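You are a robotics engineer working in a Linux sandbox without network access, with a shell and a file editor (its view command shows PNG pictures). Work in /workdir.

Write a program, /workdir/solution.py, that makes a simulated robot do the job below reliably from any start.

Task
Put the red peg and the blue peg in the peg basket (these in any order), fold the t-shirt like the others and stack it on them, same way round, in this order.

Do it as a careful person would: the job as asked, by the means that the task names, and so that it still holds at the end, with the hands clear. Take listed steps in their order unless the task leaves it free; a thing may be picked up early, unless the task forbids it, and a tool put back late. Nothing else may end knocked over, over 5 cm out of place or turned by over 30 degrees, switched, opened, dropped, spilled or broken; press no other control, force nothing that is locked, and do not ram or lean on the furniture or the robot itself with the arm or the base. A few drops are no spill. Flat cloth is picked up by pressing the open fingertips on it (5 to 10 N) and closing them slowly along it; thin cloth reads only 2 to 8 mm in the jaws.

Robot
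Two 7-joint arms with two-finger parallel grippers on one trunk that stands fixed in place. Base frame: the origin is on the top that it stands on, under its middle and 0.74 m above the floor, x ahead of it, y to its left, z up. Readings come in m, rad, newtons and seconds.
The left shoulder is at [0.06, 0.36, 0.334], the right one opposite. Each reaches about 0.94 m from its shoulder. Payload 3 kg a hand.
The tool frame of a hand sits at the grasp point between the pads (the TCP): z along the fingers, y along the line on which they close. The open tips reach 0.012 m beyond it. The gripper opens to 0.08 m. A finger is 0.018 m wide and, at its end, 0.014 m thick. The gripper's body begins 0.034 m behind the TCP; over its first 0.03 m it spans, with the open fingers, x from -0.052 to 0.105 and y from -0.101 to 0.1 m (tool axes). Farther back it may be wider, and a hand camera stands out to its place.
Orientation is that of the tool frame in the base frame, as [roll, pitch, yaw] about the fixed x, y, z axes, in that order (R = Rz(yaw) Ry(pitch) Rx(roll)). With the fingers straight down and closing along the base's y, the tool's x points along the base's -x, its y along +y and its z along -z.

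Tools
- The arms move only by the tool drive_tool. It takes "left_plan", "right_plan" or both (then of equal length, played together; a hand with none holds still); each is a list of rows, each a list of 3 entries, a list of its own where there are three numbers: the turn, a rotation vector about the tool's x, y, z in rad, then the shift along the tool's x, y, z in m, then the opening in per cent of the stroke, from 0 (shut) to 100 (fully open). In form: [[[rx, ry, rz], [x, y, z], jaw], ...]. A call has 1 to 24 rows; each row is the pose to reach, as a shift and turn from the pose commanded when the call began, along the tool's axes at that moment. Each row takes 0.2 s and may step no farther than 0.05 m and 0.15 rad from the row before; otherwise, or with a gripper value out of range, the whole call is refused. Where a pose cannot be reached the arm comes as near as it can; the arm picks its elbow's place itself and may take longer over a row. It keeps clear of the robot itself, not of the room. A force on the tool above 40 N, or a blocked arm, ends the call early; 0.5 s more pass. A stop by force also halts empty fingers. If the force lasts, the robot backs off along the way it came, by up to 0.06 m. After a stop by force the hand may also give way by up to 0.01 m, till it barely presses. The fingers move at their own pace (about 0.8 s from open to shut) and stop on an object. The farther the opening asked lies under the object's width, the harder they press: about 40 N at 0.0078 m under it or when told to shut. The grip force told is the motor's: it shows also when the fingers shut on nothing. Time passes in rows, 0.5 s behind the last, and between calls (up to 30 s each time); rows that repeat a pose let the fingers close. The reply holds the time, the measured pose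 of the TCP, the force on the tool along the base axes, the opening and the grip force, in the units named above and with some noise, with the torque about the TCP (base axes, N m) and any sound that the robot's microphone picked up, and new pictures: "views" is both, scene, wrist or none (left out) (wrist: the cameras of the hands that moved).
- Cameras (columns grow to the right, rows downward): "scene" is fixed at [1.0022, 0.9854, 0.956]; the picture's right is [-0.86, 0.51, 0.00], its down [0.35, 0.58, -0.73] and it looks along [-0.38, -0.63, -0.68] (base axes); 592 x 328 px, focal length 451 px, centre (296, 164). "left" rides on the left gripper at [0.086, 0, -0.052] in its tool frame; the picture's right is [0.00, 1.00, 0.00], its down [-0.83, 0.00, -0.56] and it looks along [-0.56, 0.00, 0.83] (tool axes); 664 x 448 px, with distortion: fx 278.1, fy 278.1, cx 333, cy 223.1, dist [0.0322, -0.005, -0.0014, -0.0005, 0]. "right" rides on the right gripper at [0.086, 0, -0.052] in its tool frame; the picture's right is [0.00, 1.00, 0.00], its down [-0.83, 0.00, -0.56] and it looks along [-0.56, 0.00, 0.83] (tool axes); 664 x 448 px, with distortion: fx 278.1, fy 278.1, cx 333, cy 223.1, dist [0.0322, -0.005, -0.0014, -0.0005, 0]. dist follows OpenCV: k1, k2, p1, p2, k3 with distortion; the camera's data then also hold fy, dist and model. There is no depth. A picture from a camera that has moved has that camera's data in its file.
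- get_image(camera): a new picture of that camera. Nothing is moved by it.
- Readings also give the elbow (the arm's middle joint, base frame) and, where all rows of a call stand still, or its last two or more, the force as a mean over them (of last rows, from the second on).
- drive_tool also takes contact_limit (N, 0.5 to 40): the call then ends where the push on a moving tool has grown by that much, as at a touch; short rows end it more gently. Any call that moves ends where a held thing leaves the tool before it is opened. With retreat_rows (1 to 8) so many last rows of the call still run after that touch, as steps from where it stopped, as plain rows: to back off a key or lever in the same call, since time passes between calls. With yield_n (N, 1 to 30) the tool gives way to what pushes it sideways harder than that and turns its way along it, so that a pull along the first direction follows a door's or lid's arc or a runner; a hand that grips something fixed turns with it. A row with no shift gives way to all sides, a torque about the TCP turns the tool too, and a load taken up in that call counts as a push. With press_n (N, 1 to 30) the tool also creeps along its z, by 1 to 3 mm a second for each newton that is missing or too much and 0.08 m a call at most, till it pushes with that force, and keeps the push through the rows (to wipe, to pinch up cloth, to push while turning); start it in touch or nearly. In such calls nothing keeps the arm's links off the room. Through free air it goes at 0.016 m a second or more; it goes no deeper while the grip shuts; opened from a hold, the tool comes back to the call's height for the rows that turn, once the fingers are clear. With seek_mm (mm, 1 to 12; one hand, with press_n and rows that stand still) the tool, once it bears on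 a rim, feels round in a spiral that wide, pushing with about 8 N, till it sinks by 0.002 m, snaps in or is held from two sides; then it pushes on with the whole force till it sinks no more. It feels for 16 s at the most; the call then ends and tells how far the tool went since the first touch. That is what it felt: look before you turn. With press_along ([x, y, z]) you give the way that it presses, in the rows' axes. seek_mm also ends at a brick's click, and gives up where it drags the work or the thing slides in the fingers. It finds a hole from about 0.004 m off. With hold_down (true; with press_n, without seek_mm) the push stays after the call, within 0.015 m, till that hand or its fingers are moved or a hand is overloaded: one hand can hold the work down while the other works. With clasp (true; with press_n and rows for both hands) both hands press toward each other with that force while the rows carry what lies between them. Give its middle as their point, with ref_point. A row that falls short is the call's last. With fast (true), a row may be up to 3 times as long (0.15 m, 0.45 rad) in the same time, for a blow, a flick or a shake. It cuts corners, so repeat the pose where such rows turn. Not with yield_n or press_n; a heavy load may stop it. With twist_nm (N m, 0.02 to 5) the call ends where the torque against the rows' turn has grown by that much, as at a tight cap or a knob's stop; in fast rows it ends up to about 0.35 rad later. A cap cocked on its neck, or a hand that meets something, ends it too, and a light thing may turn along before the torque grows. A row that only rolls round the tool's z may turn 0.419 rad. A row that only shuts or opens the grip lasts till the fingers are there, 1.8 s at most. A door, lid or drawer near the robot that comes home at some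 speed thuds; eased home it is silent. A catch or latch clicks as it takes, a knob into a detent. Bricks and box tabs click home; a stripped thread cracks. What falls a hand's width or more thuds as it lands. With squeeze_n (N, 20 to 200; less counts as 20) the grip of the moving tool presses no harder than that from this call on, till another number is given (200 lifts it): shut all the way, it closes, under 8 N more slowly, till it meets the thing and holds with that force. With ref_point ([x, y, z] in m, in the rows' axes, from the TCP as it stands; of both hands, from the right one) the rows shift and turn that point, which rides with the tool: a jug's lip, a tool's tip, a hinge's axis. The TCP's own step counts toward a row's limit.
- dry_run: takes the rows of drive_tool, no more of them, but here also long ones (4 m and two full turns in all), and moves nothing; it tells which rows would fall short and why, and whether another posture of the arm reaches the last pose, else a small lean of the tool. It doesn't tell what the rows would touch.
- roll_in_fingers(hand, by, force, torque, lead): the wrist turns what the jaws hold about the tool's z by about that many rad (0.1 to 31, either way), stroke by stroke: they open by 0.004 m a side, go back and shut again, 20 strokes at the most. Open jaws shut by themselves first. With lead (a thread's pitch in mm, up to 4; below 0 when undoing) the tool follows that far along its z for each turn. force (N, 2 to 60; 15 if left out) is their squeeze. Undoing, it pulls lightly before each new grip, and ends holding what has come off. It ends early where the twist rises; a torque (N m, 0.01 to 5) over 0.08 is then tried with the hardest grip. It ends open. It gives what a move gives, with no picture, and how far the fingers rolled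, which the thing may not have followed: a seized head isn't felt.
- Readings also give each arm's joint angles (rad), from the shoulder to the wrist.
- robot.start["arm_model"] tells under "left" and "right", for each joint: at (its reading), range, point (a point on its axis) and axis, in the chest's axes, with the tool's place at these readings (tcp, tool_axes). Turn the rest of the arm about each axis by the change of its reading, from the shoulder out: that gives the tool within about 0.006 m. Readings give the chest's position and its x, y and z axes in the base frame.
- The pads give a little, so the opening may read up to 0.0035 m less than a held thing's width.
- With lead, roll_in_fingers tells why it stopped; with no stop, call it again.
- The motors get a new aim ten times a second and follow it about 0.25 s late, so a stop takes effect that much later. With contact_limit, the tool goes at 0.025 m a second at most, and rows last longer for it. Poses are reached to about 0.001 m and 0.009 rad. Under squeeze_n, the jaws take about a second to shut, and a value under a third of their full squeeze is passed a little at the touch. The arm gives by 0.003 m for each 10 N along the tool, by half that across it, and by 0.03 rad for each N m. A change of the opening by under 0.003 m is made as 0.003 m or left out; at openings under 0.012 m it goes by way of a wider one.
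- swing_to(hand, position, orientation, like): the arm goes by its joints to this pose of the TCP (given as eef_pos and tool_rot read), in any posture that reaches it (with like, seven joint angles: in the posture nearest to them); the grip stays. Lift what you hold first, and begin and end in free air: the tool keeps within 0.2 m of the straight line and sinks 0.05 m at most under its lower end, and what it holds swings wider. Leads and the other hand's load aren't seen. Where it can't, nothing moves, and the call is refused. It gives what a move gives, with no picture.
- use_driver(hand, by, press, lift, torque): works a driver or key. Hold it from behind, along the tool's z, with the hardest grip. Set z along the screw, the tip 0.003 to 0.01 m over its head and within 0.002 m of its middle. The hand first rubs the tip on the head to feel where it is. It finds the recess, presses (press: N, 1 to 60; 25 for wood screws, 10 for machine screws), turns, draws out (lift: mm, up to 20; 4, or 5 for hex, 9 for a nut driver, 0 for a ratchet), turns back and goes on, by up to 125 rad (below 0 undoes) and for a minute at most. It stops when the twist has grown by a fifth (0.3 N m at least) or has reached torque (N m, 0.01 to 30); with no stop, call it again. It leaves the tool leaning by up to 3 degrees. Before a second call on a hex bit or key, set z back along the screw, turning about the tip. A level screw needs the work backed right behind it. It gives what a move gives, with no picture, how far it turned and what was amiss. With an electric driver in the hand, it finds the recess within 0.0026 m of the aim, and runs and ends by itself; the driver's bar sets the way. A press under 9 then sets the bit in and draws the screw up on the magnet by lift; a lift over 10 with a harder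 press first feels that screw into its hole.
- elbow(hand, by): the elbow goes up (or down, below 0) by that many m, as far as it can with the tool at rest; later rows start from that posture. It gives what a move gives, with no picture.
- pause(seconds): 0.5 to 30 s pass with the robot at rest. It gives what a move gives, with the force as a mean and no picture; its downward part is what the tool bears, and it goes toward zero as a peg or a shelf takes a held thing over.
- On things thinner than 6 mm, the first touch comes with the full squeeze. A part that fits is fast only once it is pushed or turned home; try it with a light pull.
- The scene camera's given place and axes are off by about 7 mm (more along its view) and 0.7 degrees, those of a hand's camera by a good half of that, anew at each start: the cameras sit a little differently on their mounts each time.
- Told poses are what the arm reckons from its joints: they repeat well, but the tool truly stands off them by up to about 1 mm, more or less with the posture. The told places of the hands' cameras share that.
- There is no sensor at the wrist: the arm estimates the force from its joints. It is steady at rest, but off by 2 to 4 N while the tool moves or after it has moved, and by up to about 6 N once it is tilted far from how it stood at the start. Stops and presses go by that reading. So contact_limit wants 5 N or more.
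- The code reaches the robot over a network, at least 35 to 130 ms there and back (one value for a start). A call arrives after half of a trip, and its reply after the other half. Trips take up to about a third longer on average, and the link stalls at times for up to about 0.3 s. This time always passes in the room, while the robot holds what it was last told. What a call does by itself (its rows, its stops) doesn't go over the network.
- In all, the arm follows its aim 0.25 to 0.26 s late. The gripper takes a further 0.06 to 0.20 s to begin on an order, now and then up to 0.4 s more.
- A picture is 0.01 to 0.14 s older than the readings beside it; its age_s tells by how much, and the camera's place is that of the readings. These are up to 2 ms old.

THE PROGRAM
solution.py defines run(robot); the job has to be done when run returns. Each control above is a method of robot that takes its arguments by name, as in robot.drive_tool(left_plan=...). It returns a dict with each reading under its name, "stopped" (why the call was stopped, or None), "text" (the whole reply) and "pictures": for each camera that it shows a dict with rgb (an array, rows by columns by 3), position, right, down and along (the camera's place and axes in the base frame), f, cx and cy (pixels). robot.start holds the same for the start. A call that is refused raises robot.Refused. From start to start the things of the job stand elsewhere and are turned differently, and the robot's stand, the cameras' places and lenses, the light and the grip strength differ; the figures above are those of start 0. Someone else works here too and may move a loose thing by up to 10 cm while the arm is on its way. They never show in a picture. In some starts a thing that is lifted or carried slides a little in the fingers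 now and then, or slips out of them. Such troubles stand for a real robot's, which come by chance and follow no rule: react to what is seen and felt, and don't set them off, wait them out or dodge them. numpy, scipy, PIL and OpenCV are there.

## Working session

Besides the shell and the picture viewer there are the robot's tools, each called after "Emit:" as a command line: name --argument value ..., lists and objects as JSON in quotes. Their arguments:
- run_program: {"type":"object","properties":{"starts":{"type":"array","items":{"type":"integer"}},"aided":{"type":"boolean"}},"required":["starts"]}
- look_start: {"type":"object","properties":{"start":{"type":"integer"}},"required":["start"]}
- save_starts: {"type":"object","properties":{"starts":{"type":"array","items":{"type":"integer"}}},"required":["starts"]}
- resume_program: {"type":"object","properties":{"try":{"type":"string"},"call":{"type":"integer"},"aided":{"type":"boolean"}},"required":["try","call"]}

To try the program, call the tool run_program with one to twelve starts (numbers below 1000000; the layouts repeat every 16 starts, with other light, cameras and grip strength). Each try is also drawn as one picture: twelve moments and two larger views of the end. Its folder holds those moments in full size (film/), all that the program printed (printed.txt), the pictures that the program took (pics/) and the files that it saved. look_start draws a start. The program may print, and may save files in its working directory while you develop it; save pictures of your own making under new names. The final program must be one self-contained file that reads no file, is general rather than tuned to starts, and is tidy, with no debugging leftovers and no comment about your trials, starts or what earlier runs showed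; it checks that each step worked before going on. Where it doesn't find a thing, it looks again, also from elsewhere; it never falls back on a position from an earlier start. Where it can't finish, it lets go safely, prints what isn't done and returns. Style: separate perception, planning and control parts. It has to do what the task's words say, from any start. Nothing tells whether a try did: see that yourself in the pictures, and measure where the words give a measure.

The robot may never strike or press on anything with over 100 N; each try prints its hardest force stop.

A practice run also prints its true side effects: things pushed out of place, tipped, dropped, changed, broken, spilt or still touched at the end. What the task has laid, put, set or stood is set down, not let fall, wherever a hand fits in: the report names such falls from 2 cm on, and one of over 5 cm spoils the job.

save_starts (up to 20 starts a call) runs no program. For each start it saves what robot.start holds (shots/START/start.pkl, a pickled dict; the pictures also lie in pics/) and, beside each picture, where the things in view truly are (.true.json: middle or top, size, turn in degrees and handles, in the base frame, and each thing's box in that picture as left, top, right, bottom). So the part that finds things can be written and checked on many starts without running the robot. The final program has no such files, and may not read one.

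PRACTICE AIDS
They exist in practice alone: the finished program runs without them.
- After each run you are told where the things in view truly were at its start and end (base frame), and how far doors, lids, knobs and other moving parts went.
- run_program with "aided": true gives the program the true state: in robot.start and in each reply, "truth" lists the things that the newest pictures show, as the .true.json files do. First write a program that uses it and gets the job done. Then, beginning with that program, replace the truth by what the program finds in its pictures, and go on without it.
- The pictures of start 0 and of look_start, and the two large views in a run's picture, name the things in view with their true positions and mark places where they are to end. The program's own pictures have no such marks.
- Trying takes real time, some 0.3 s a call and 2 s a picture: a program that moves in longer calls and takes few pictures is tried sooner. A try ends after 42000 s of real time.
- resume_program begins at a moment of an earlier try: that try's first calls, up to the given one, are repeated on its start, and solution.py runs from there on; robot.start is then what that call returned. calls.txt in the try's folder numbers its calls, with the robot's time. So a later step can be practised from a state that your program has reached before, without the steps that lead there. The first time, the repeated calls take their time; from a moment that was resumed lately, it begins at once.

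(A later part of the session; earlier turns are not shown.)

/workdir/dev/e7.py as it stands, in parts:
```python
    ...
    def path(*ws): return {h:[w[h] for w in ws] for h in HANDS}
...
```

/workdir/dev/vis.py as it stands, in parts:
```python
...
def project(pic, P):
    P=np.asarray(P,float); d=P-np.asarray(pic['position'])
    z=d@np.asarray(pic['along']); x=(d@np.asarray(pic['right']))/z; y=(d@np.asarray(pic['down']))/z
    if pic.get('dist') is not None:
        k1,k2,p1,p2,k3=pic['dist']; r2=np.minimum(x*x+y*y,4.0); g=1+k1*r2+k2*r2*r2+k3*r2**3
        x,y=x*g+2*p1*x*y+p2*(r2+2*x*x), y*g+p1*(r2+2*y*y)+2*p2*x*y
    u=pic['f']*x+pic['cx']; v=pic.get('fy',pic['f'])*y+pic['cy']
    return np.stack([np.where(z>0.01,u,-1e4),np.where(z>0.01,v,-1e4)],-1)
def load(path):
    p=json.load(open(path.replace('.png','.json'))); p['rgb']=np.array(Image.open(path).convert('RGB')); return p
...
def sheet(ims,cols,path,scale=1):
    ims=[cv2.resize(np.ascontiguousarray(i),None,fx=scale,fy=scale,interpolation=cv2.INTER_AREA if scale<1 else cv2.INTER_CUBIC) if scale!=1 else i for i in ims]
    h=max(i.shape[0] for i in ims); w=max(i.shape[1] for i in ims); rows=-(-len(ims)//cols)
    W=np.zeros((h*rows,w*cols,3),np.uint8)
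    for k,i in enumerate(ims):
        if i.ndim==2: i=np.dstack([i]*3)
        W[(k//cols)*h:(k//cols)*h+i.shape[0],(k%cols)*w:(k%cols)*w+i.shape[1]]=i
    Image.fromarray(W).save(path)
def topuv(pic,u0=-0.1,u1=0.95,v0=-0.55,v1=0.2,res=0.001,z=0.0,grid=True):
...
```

View /workdir/view/b.png

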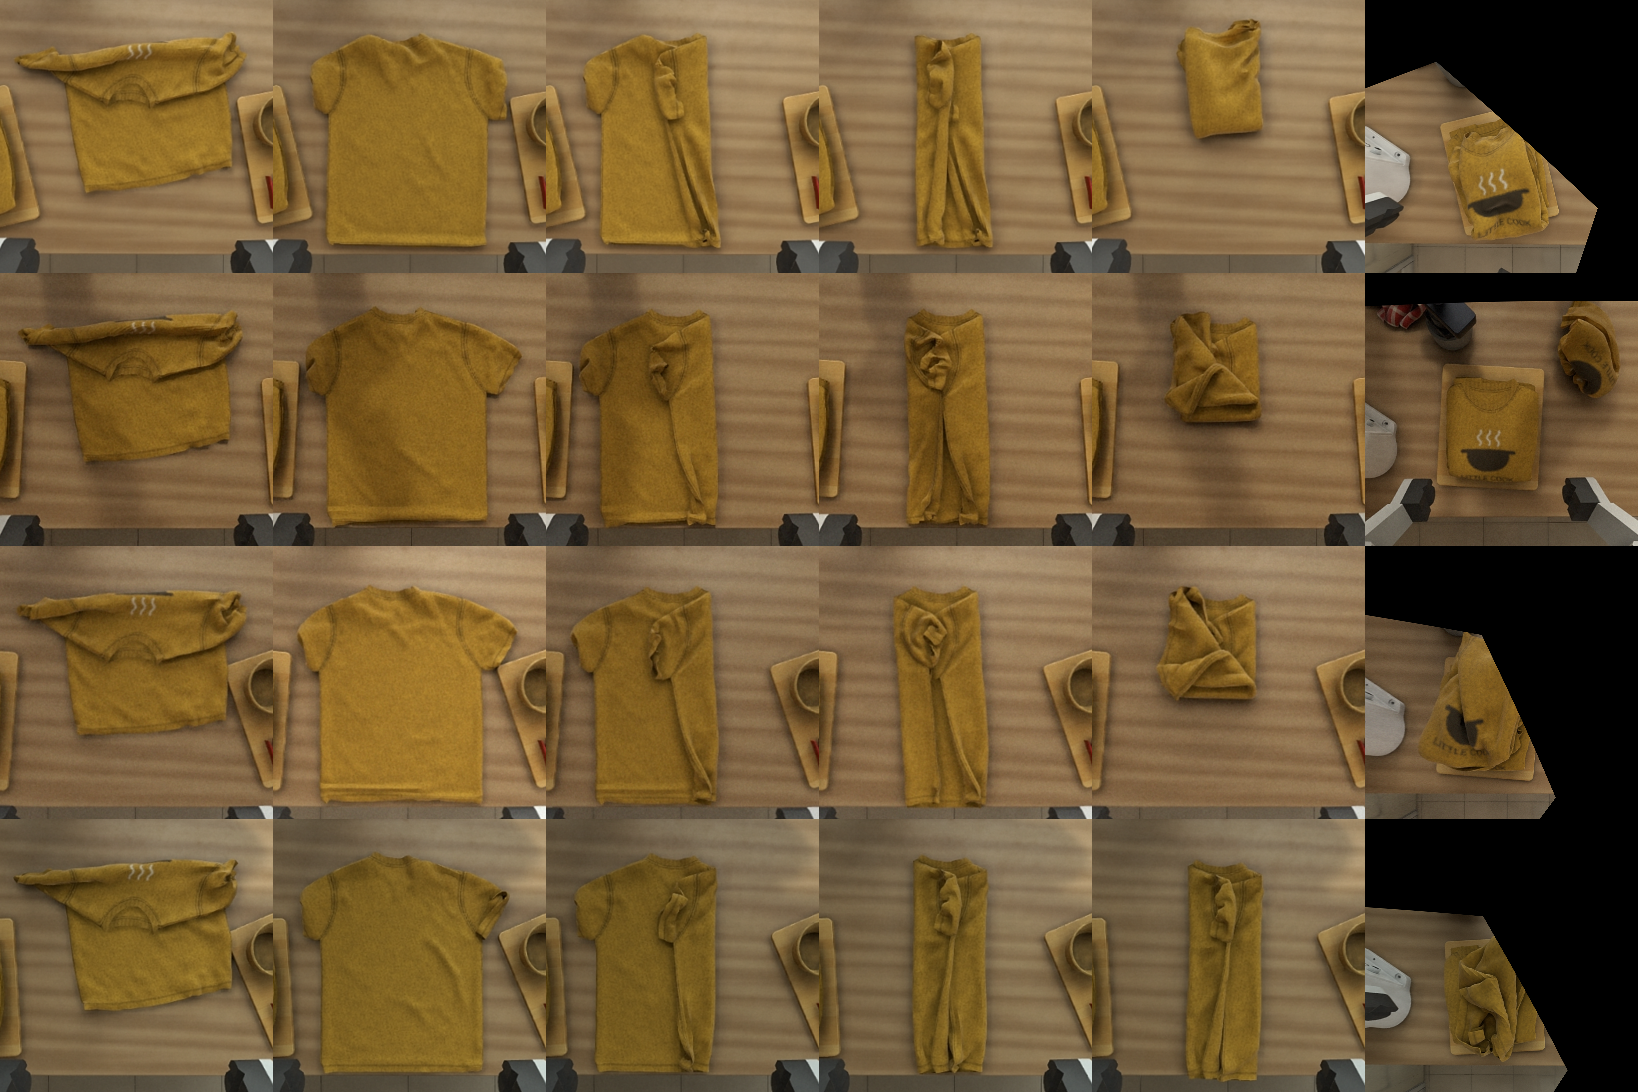

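```bash
cd /workdir && cat > /tmp/v.py <<'E'
import sys; sys.path.insert(0,'dev')
from vis import *
import glob
out=[]
for s in (1,2,5,8):
    f=sorted(glob.glob(f'runs/009_start{s}/pics/*left.png'))
    for k in (3,4):
        out.append(topuv(load(f[k]),u0=0.3,u1=0.62,v0=-0.48,v1=0.06,res=0.0008,grid=False,z=0.005))
sheet(out,4,'view/a.png')
E
python /tmp/v.py; cat runs/009_start1/printed.txt | head -60; cat shots/0/pics/*scene.true.json | tr -d ' \n' | head -c 2500
```

```text
variant 0
pinch 8 l F8/10 z21.1 o4.0
pinch 16 r F8/7 z18.0 o2.6
pinch 37 l F1/2 z14.6 o2.4 r F3/5 z14.5 o2.6
[[0.749, 0.14, 0.011], [0.52, -0.102, 0.01], [0.272, 0.125, 0.001], [0.531, 0.402, 0.007]] [0.316, 0.322, 0.002] 0.89 call 23
side 1 [0.216 0.162]
pinch 67 l F7/6 z16.6 o4.2 r F4/5 z18.0 o4.0
side -1 [0.184 0.164]
pinch 83 l F9/12 z17.0 o5.4 r F3/5 z14.8 o2.8
pinch 101 l F4/3 z15.8 o3.2 r F1/1 z14.8 o1.2
SHORT 43 left [ 0.013 -0.01   0.058]
SHORT 43 right [ 0.01  -0.008  0.049]
folded at call 47
bundle [ 0.247  0.488 -0.086  0.082]
pinch 122 l F20/18 z23.1 o8.8
phi 0.8103326567209701 -2.0943951023931953
SHORT 56 left [ 0.037 -0.015 -0.106]
[[0.339, -0.238, 0.077], [0.425, -0.12, 0.071], [0.22, -0.019, 0.053], [0.173, -0.149, 0.058]] 0.11 1094
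{"time_s":0.0,"things":[{"name":"redpeg","centre":[0.747,0.301,0.018],"size":[0.021,0.072,0.016],"yaw":23.0,"tilt":0,"foot_top_z":[0.01,0.026],"box":[233,238,259,258]},{"name":"pegbasket","top":[0.708,0.441,0.015],"size":[0.064,0.064],"yaw":-152.0},{"name":"bluepeg","centre":[0.8,0.329,0.018],"size":[0.021,0.072,0.016],"yaw":32.0,"tilt":0,"foot_top_z":[0.01,0.026],"box":[217,255,246,274]},{"name":"yellowt-shirt","centre":[0.446,0.119,0.035],"corners":[[0.475,-0.005,0.004],[0.537,0.17,0.006],[0.424,0.235,0.01],[0.359,0.087,0.01]],"top_z":0.128,"own_corners":[[0.5,0.059,0.002],[0.434,0.1,0.001],[0.504,0.201,0.001],[0.438,0.025,0.003]],"lies_open":0.17,"neck":[0.419,0.221,0.002],"box":[273,133,336,195]},{"name":"pegbasket","centre":[0.708,0.441,0.033],"size":[0.114,0.114,0.046],"yaw":-152.0,"tilt":0,"foot_top_z":[0.01,0.056],"box":[262,252,310,299]}]}
```

View /workdir/view/a.png

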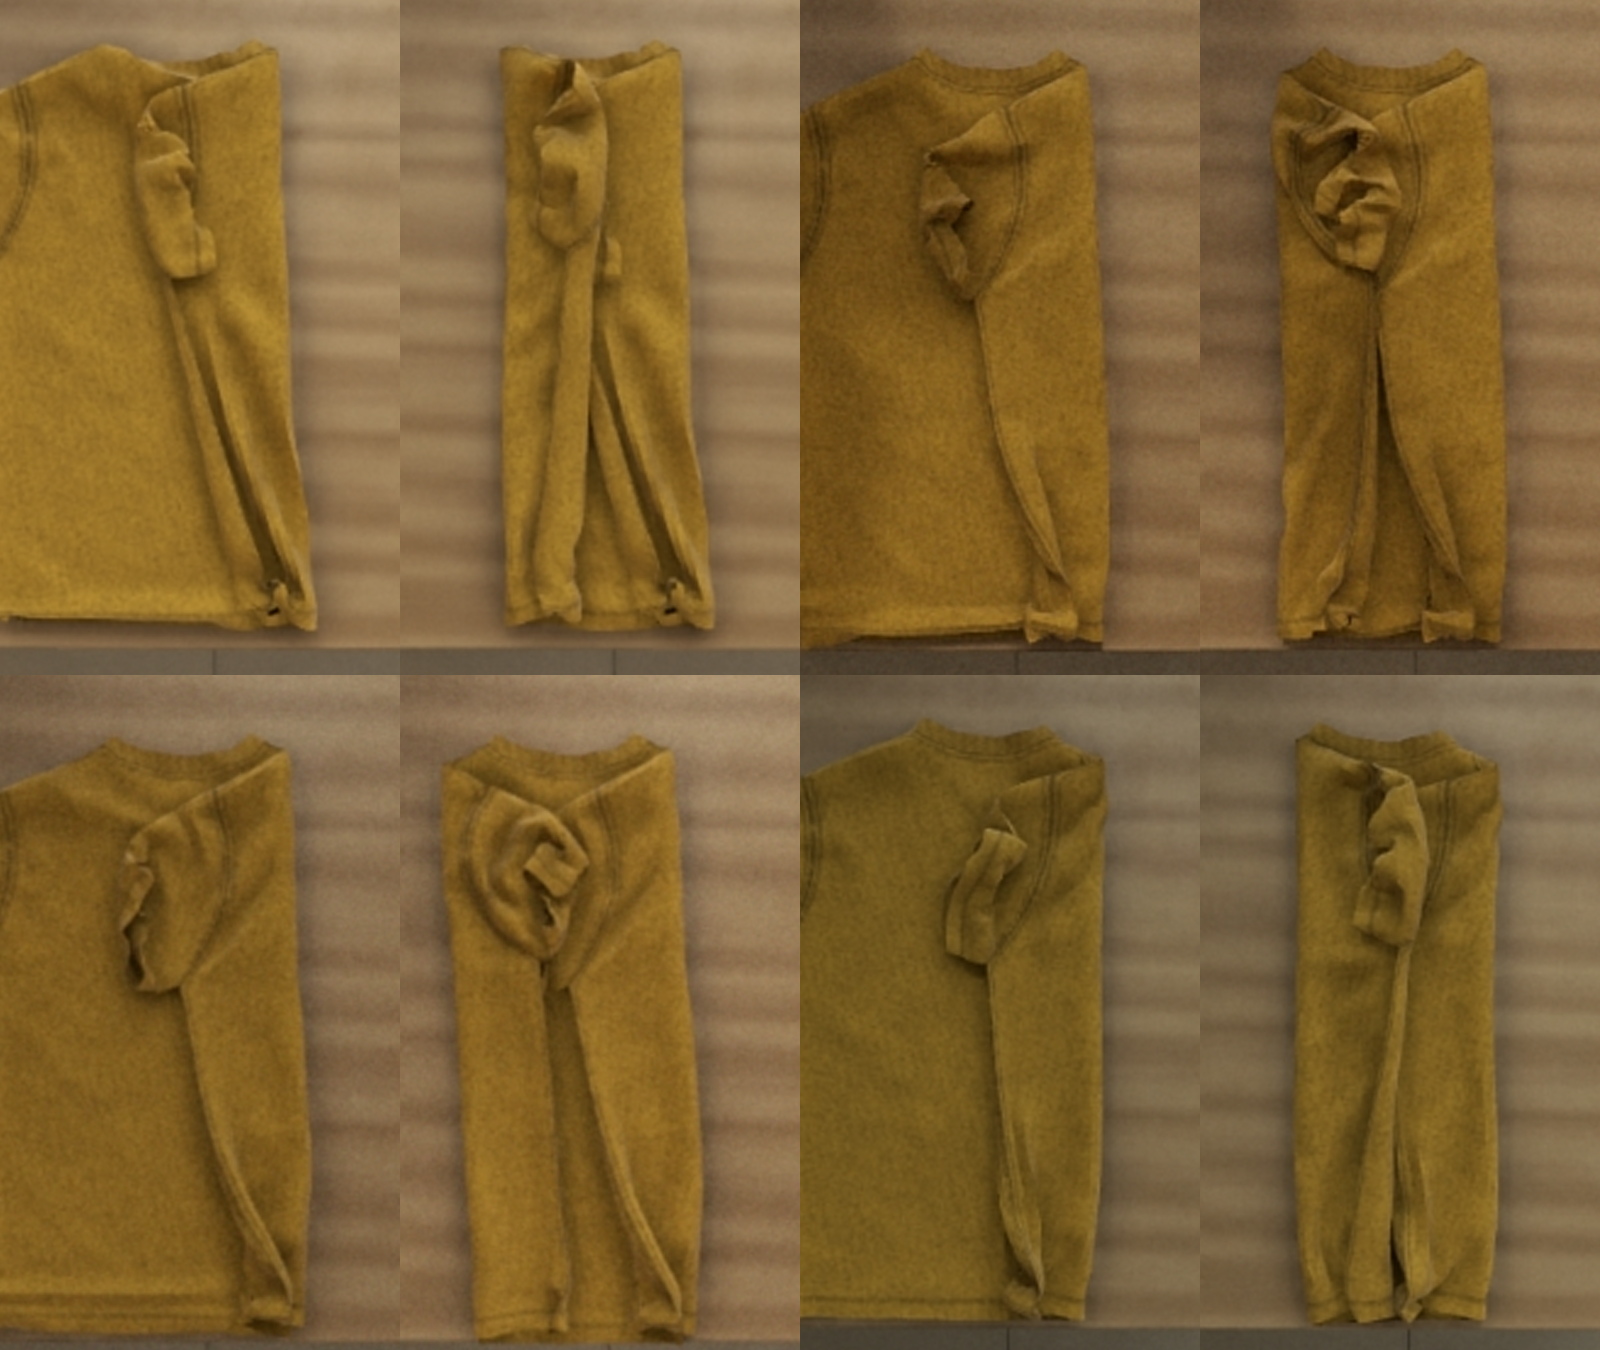

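```bash
cd /workdir && cat > /tmp/v.py <<'E'
import sys; sys.path.insert(0,'dev')
from vis import *
import glob
out=[]
for s in (1,2,3,5,9,12):
    p=load(f'shots/{s}/pics/000_scene.png'); im=p['rgb'].copy()
    for z in np.arange(0,0.9,0.1):
        q=project(p,[0,0,z]); cv2.circle(im,(int(q[0]),int(q[1])),1,(0,255,255),-1)
    out.append(im)
for f in ['runs/009_start2/pics/074_left.png']+sorted(glob.glob('runs/008_start16/pics/*left.png'))[1:3]:
    try:
        p=load(f); im=p['rgb'].copy()
        for z in np.arange(0,0.5,0.1):
            q=project(p,[0,0,z]); cv2.circle(im,(int(q[0]),int(q[1])),2,(0,255,255),-1)
        out.append(im)
    except Exception as e: print(e)
sheet(out,3,'view/a.png',0.85)
E
python /tmp/v.py; ls runs/009_start2/pics | tail -4; cat runs/010_start10/printed.txt
```

```text
063_left.json
063_left.png
074_left.json
074_left.png
survey    l [0.3 0.4 0.4 1.1 -0.3 2.2 -0.2] r [0.0 -0.3 -0.0 2.5 -0.0 1.0 0.0] Lel [0.25 0.27 0.59]
hem       l [0.2 0.9 0.1 1.6 -0.1 0.7 1.2] r [0.4 0.5 0.2 2.3 -0.2 0.4 -0.0] Lel [0.34 0.29 0.48]
up        l [-0.1 -0.5 -0.1 2.2 -0.0 1.5 0.6] r [0.7 0.1 0.6 1.5 -0.1 1.5 0.6] Lel [-0.03  0.36  0.65]
laid      l [0.2 0.9 0.1 1.4 -0.1 0.8 1.2] r [0.3 0.5 0.2 2.3 -0.2 0.4 -0.1] Lel [0.35 0.28 0.45]
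survey    l [0.3 0.4 0.4 1.1 -0.3 2.2 -0.2] r [-0.0 -0.3 0.1 2.5 0.0 1.0 0.0] Lel [0.25 0.27 0.59]
far       l [-0.2 0.3 0.1 2.4 -0.1 0.4 -0.8] r [0.5 1.2 0.1 1.1 -0.3 0.3 0.0] Lel [0.24 0.39 0.61]
farend    l [0.2 0.3 0.0 2.8 -0.2 0.1 -0.4] r [0.5 1.1 0.2 1.2 -0.2 0.9 -0.1] Lel [0.22 0.32 0.62]
survey    l [0.3 0.4 0.3 1.1 -0.3 2.2 -0.2] r [0.0 -0.3 0.0 2.5 -0.0 1.0 0.0] Lel [0.25 0.27 0.58]
near      l [0.7 0.2 0.1 2.9 -0.8 0.0 0.7] r [0.3 0.5 0.2 2.3 -0.2 0.4 1.5] Lel [0.18 0.26 0.62]
nearend   l [-0.0 0.3 0.2 2.8 -0.7 0.1 0.1] r [0.4 0.7 0.2 2.0 -0.2 0.5 1.5] Lel [0.23 0.35 0.61]
survey    l [0.0 0.6 0.8 1.1 -0.4 2.2 -0.1] r [0.0 -0.3 0.0 2.5 0.0 1.0 0.0] Lel [0.27 0.3  0.57]
half      l [-0.2 1.1 0.8 1.5 -1.0 1.0 -1.4] r [0.4 0.7 0.2 2.0 -0.2 0.5 -0.1] Lel [0.37 0.38 0.42]
halfmid   l [-1.3 0.5 1.6 2.4 -0.7 0.9 -1.6] r [0.6 0.3 0.4 2.0 -0.1 0.8 0.3] Lel [0.18 0.49 0.61]
halfend   l [-1.4 0.5 1.0 2.8 -1.4 0.4 -1.5] r [1.0 0.8 0.3 1.7 -0.3 0.7 0.7] Lel [0.16 0.54 0.59]
[]
SHORT 22 left [-0.168  0.287 -0.395]
SHORT 22 right [-0.241  0.622 -0.226]
survey    l [-1.6 0.4 1.2 2.8 -1.2 0.4 -1.6] r [1.0 0.7 0.3 1.7 -0.3 0.7 0.7] Lel [0.13 0.51 0.62]
```

View /workdir/view/a.png

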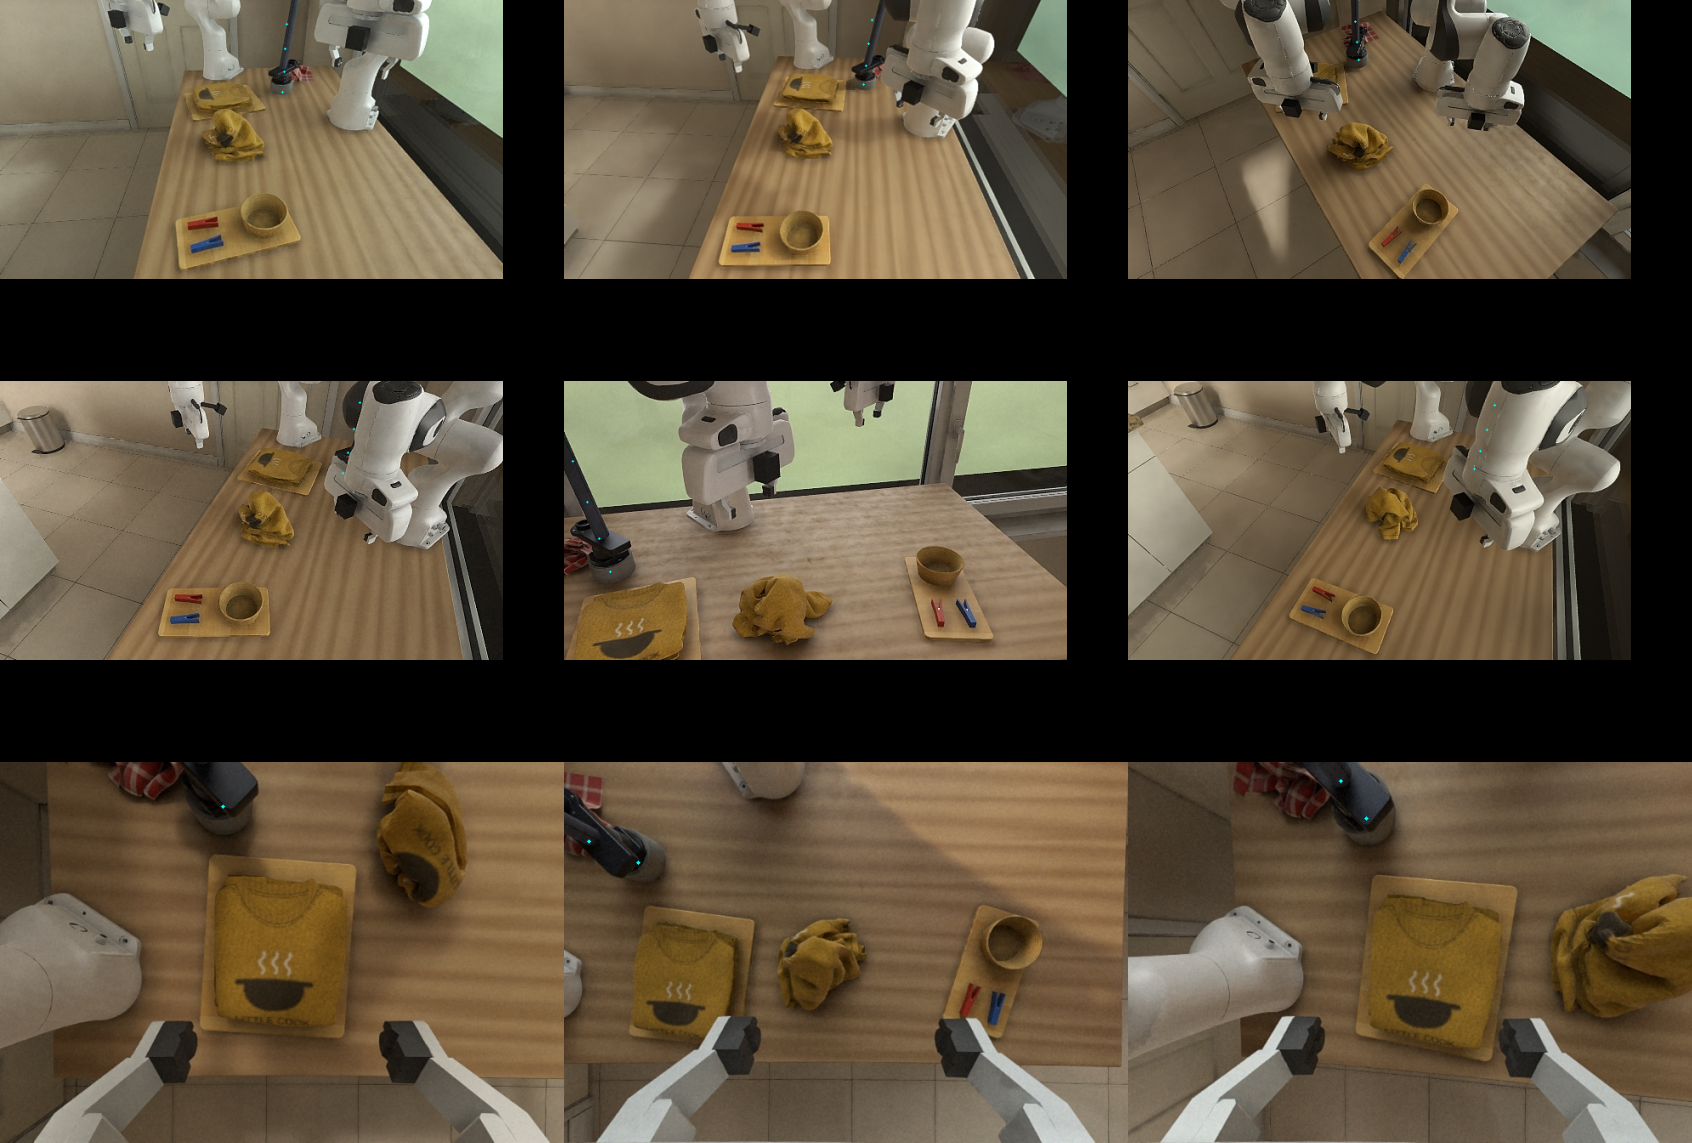

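```bash
cd /workdir
cat > /tmp/v.py <<'E'
import sys; sys.path.insert(0,'dev')
from vis import *
import glob
out=[]
for d in sorted(glob.glob('runs/008_*')):
    f=sorted(glob.glob(d+'/pics/*left.png'))
    p=load(f[1]); print(d,[x[-12:] for x in f],[np.round(load(x)['position'],2).tolist() for x in f[1:]]) if d.endswith('16') else 0
    out.append(topuv(p,u0=-0.2,u1=1.0,v0=-0.55,v1=0.15,res=0.0025,grid=True,z=0.01))
sheet(out,3,'view/a.png')
for s in range(16):
    T={}
    for f in glob.glob(f'shots/{s}/pics/*.true.json'):
        for t in json.load(open(f))['things']:
            if 'centre' in t: T[t['name']]=t
    if s==1: print({k:{a:b for a,b in v.items() if a!='box'} for k,v in T.items() if 'fold' in k})
    print(s,*[f"{k[:8]} {((t['centre'][0]+t['centre'][1])*.7071):.3f},{((t['centre'][1]-t['centre'][0])*.7071):.3f} {t.get('yaw','')}|" for k,t in sorted(T.items())])
E
python /tmp/v.py
```

```text
runs/008_start16 ['000_left.png', '002_left.png', '005_left.png', '007_left.png'] [[0.47, 0.19, 0.55], [0.26, -0.05, 0.42], [0.7, 0.36, 0.33]]
0 blue peg 0.798,-0.333 32.0| peg bask 0.812,-0.189 -152.0| red peg 0.741,-0.315 23.0| yellow t 0.400,-0.231 |
{}
1 blue peg 0.821,-0.316 60.0| peg bask 0.766,-0.181 -125.0| red peg 0.762,-0.327 51.0| yellow t 0.420,-0.249 |
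2 blue peg 0.857,-0.344 54.0| peg bask 0.816,-0.204 -130.0| red peg 0.797,-0.349 45.0| yellow t 0.420,-0.249 |
3 blue peg 0.810,-0.321 62.0| peg bask 0.750,-0.187 -123.0| peg boar 0.764,-0.254 57.0| red peg 0.751,-0.334 53.0| yellow t 0.420,-0.249 |
4 blue peg 0.864,-0.344 67.0| peg bask 0.792,-0.216 -118.0| peg boar 0.812,-0.281 62.0| red peg 0.807,-0.361 58.0| yellow t 0.400,-0.231 |
5 blue peg 0.827,-0.332 68.0| peg bask 0.753,-0.207 -116.0| peg boar 0.775,-0.272 64.0| red peg 0.771,-0.352 59.0| yellow t 0.420,-0.249 |
6 blue peg 0.855,-0.313 60.0| peg bask 0.800,-0.177 -125.0| peg boar 0.812,-0.245 55.0| red peg 0.795,-0.325 51.0| yellow t 0.400,-0.231 |
7 blue peg 0.805,-0.346 58.0| peg bask 0.754,-0.209 -127.0| peg boar 0.764,-0.276 53.0| red peg 0.745,-0.355 49.0| yellow t 0.400,-0.231 |
8 blue peg 0.842,-0.315 73.0| peg bask 0.758,-0.195 -112.0| red peg 0.786,-0.338 64.0| yellow t 0.420,-0.249 |
9 blue peg 0.795,-0.332 36.0| folded y 0.094,-0.233 50.0| peg bask 0.798,-0.186 -148.0| red peg 0.737,-0.318 27.0| shirt bo 0.100,-0.239 51.0| yellow t 0.398,-0.250 |
10 blue peg 0.803,-0.346 38.0| peg bask 0.801,-0.200 -146.0| red peg 0.744,-0.335 29.0| yellow t 0.400,-0.231 |
11 blue peg 0.830,-0.291 64.0| folded y 0.117,-0.260 22.0| peg bask 0.764,-0.161 -120.0| red peg 0.771,-0.306 55.0| shirt bo 0.118,-0.264 23.0| yellow t 0.420,-0.249 |
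12 blue peg 0.847,-0.324 50.0| peg bask 0.815,-0.182 -134.0| red peg 0.787,-0.325 41.0| yellow t 0.398,-0.250 |
13 blue peg 0.812,-0.359 42.0| peg bask 0.800,-0.214 -142.0| red peg 0.752,-0.352 33.0| yellow t 0.400,-0.231 |
14 blue peg 0.842,-0.337 59.0| peg bask 0.790,-0.202 -126.0| peg boar 0.801,-0.268 54.0| red peg 0.783,-0.347 50.0| yellow t 0.420,-0.249 |
15 blue peg 0.857,-0.300 61.0| peg bask 0.799,-0.165 -124.0| red peg 0.798,-0.311 52.0| yellow t 0.420,-0.249 |
```

View /workdir/view/a.png

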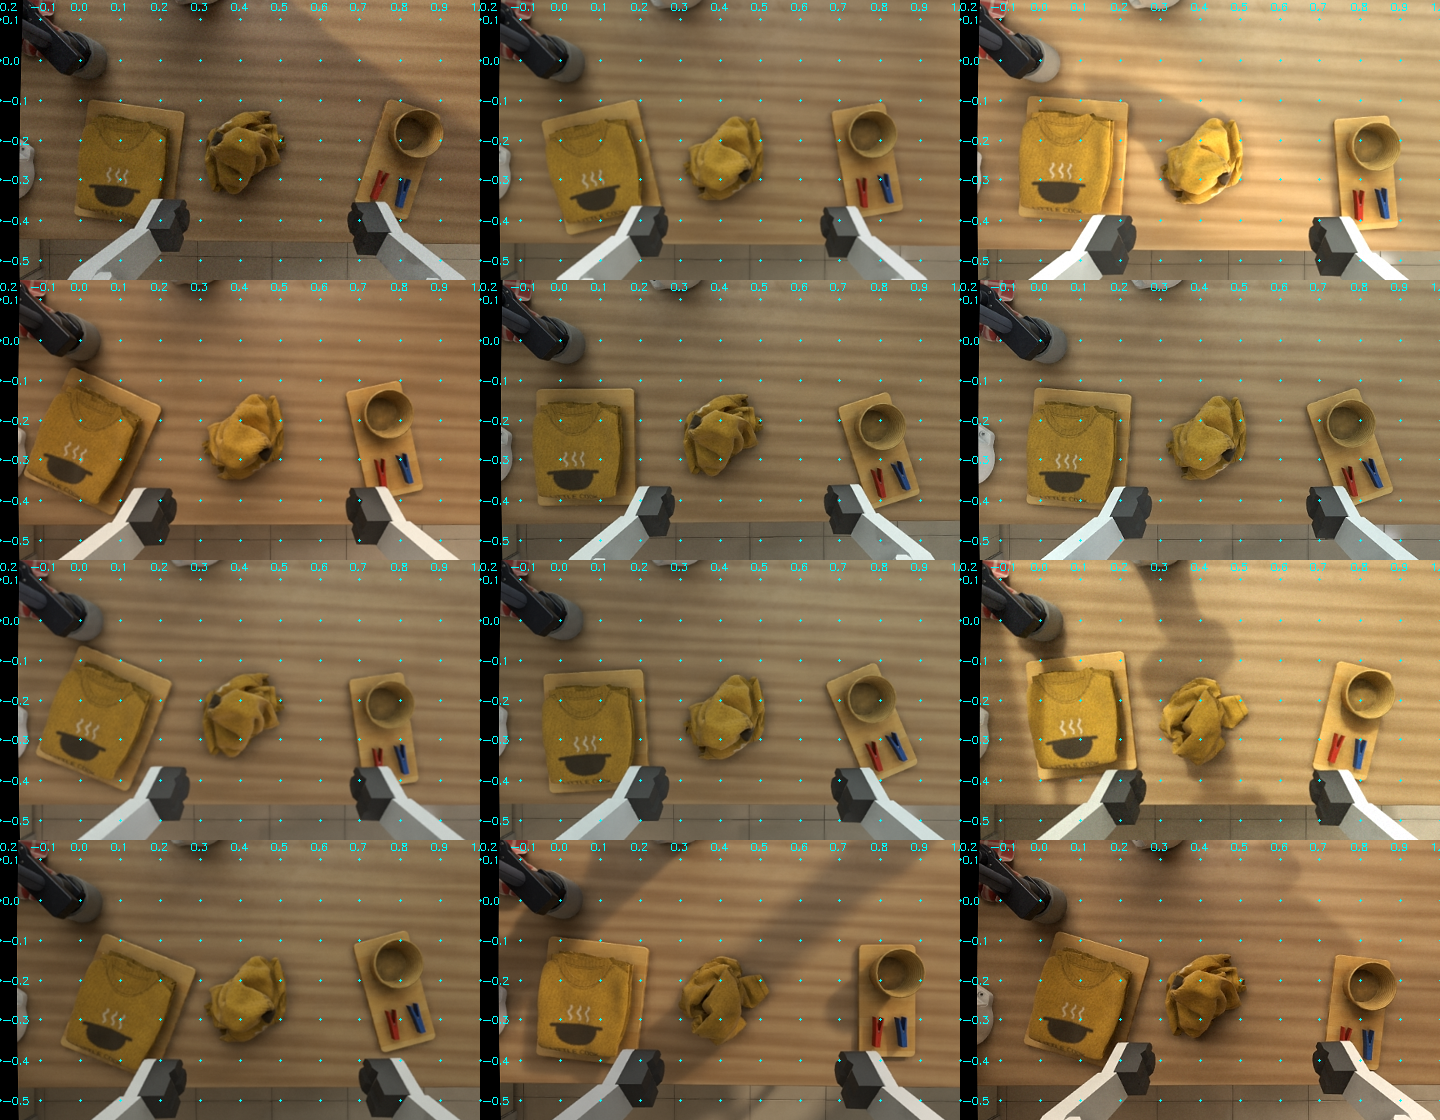

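```bash
cd /workdir && cat > /tmp/v.py <<'E'
import sys; sys.path.insert(0,'dev')
from vis import *
import glob
out=[];o2=[]
for d in sorted(glob.glob('runs/008_*')):
    f=sorted(glob.glob(d+'/pics/*left.png'))
    out.append(topuv(load(f[2]),u0=-0.15,u1=0.3,v0=-0.47,v1=-0.07,res=0.0012,grid=False,z=0.05))
    o2.append(topuv(load(f[3]),u0=0.65,u1=0.95,v0=-0.42,v1=-0.08,res=0.0011,grid=False,z=0.056))
sheet(out,4,'view/a.png'); sheet(o2,6,'view/b.png')
E
python /tmp/v.py; grep -o '"name": "folded[^}]*' shots/9/pics/*scene.true.json; python -c "
import json;print([t for t in json.load(open('shots/9/pics/000_scene.true.json'))['things'] if 'fold' in t['name']])"; ls runs/008_start16 runs/008_start16/pics; head -c 1500 runs/008_start16/printed.txt
```

```text
"name": "folded yellow t-shirt", "centre": [0.246, -0.099, 0.041], "size": [0.215, 0.244, 0.021], "yaw": 53.0, "tilt": 0, "foot_top_z": [0.031, 0.051], "box": [11, 236, 145, 328]
"name": "folded yellow t-shirt", "centre": [0.231, -0.098, 0.02], "size": [0.215, 0.244, 0.021], "yaw": 50.0, "tilt": 0, "foot_top_z": [0.008, 0.032], "box": [115, 319, 135, 328]
[{'name': 'folded yellow t-shirt', 'centre': [0.246, -0.099, 0.041], 'size': [0.215, 0.244, 0.021], 'yaw': 53.0, 'tilt': 0, 'foot_top_z': [0.031, 0.051], 'box': [11, 236, 145, 328]}, {'name': 'folded yellow t-shirt', 'centre': [0.231, -0.098, 0.02], 'size': [0.215, 0.244, 0.021], 'yaw': 50.0, 'tilt': 0, 'foot_top_z': [0.008, 0.032], 'box': [115, 319, 135, 328]}]
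runs/008_start16:
calls.txt
film
film.png
pics
printed.txt
solution.py

runs/008_start16/pics:
000_left.json
000_left.png
000_right.json
000_right.png
000_scene.json
000_scene.png
002_left.json
002_left.png
005_left.json
005_left.png
007_left.json
007_left.png
11
```

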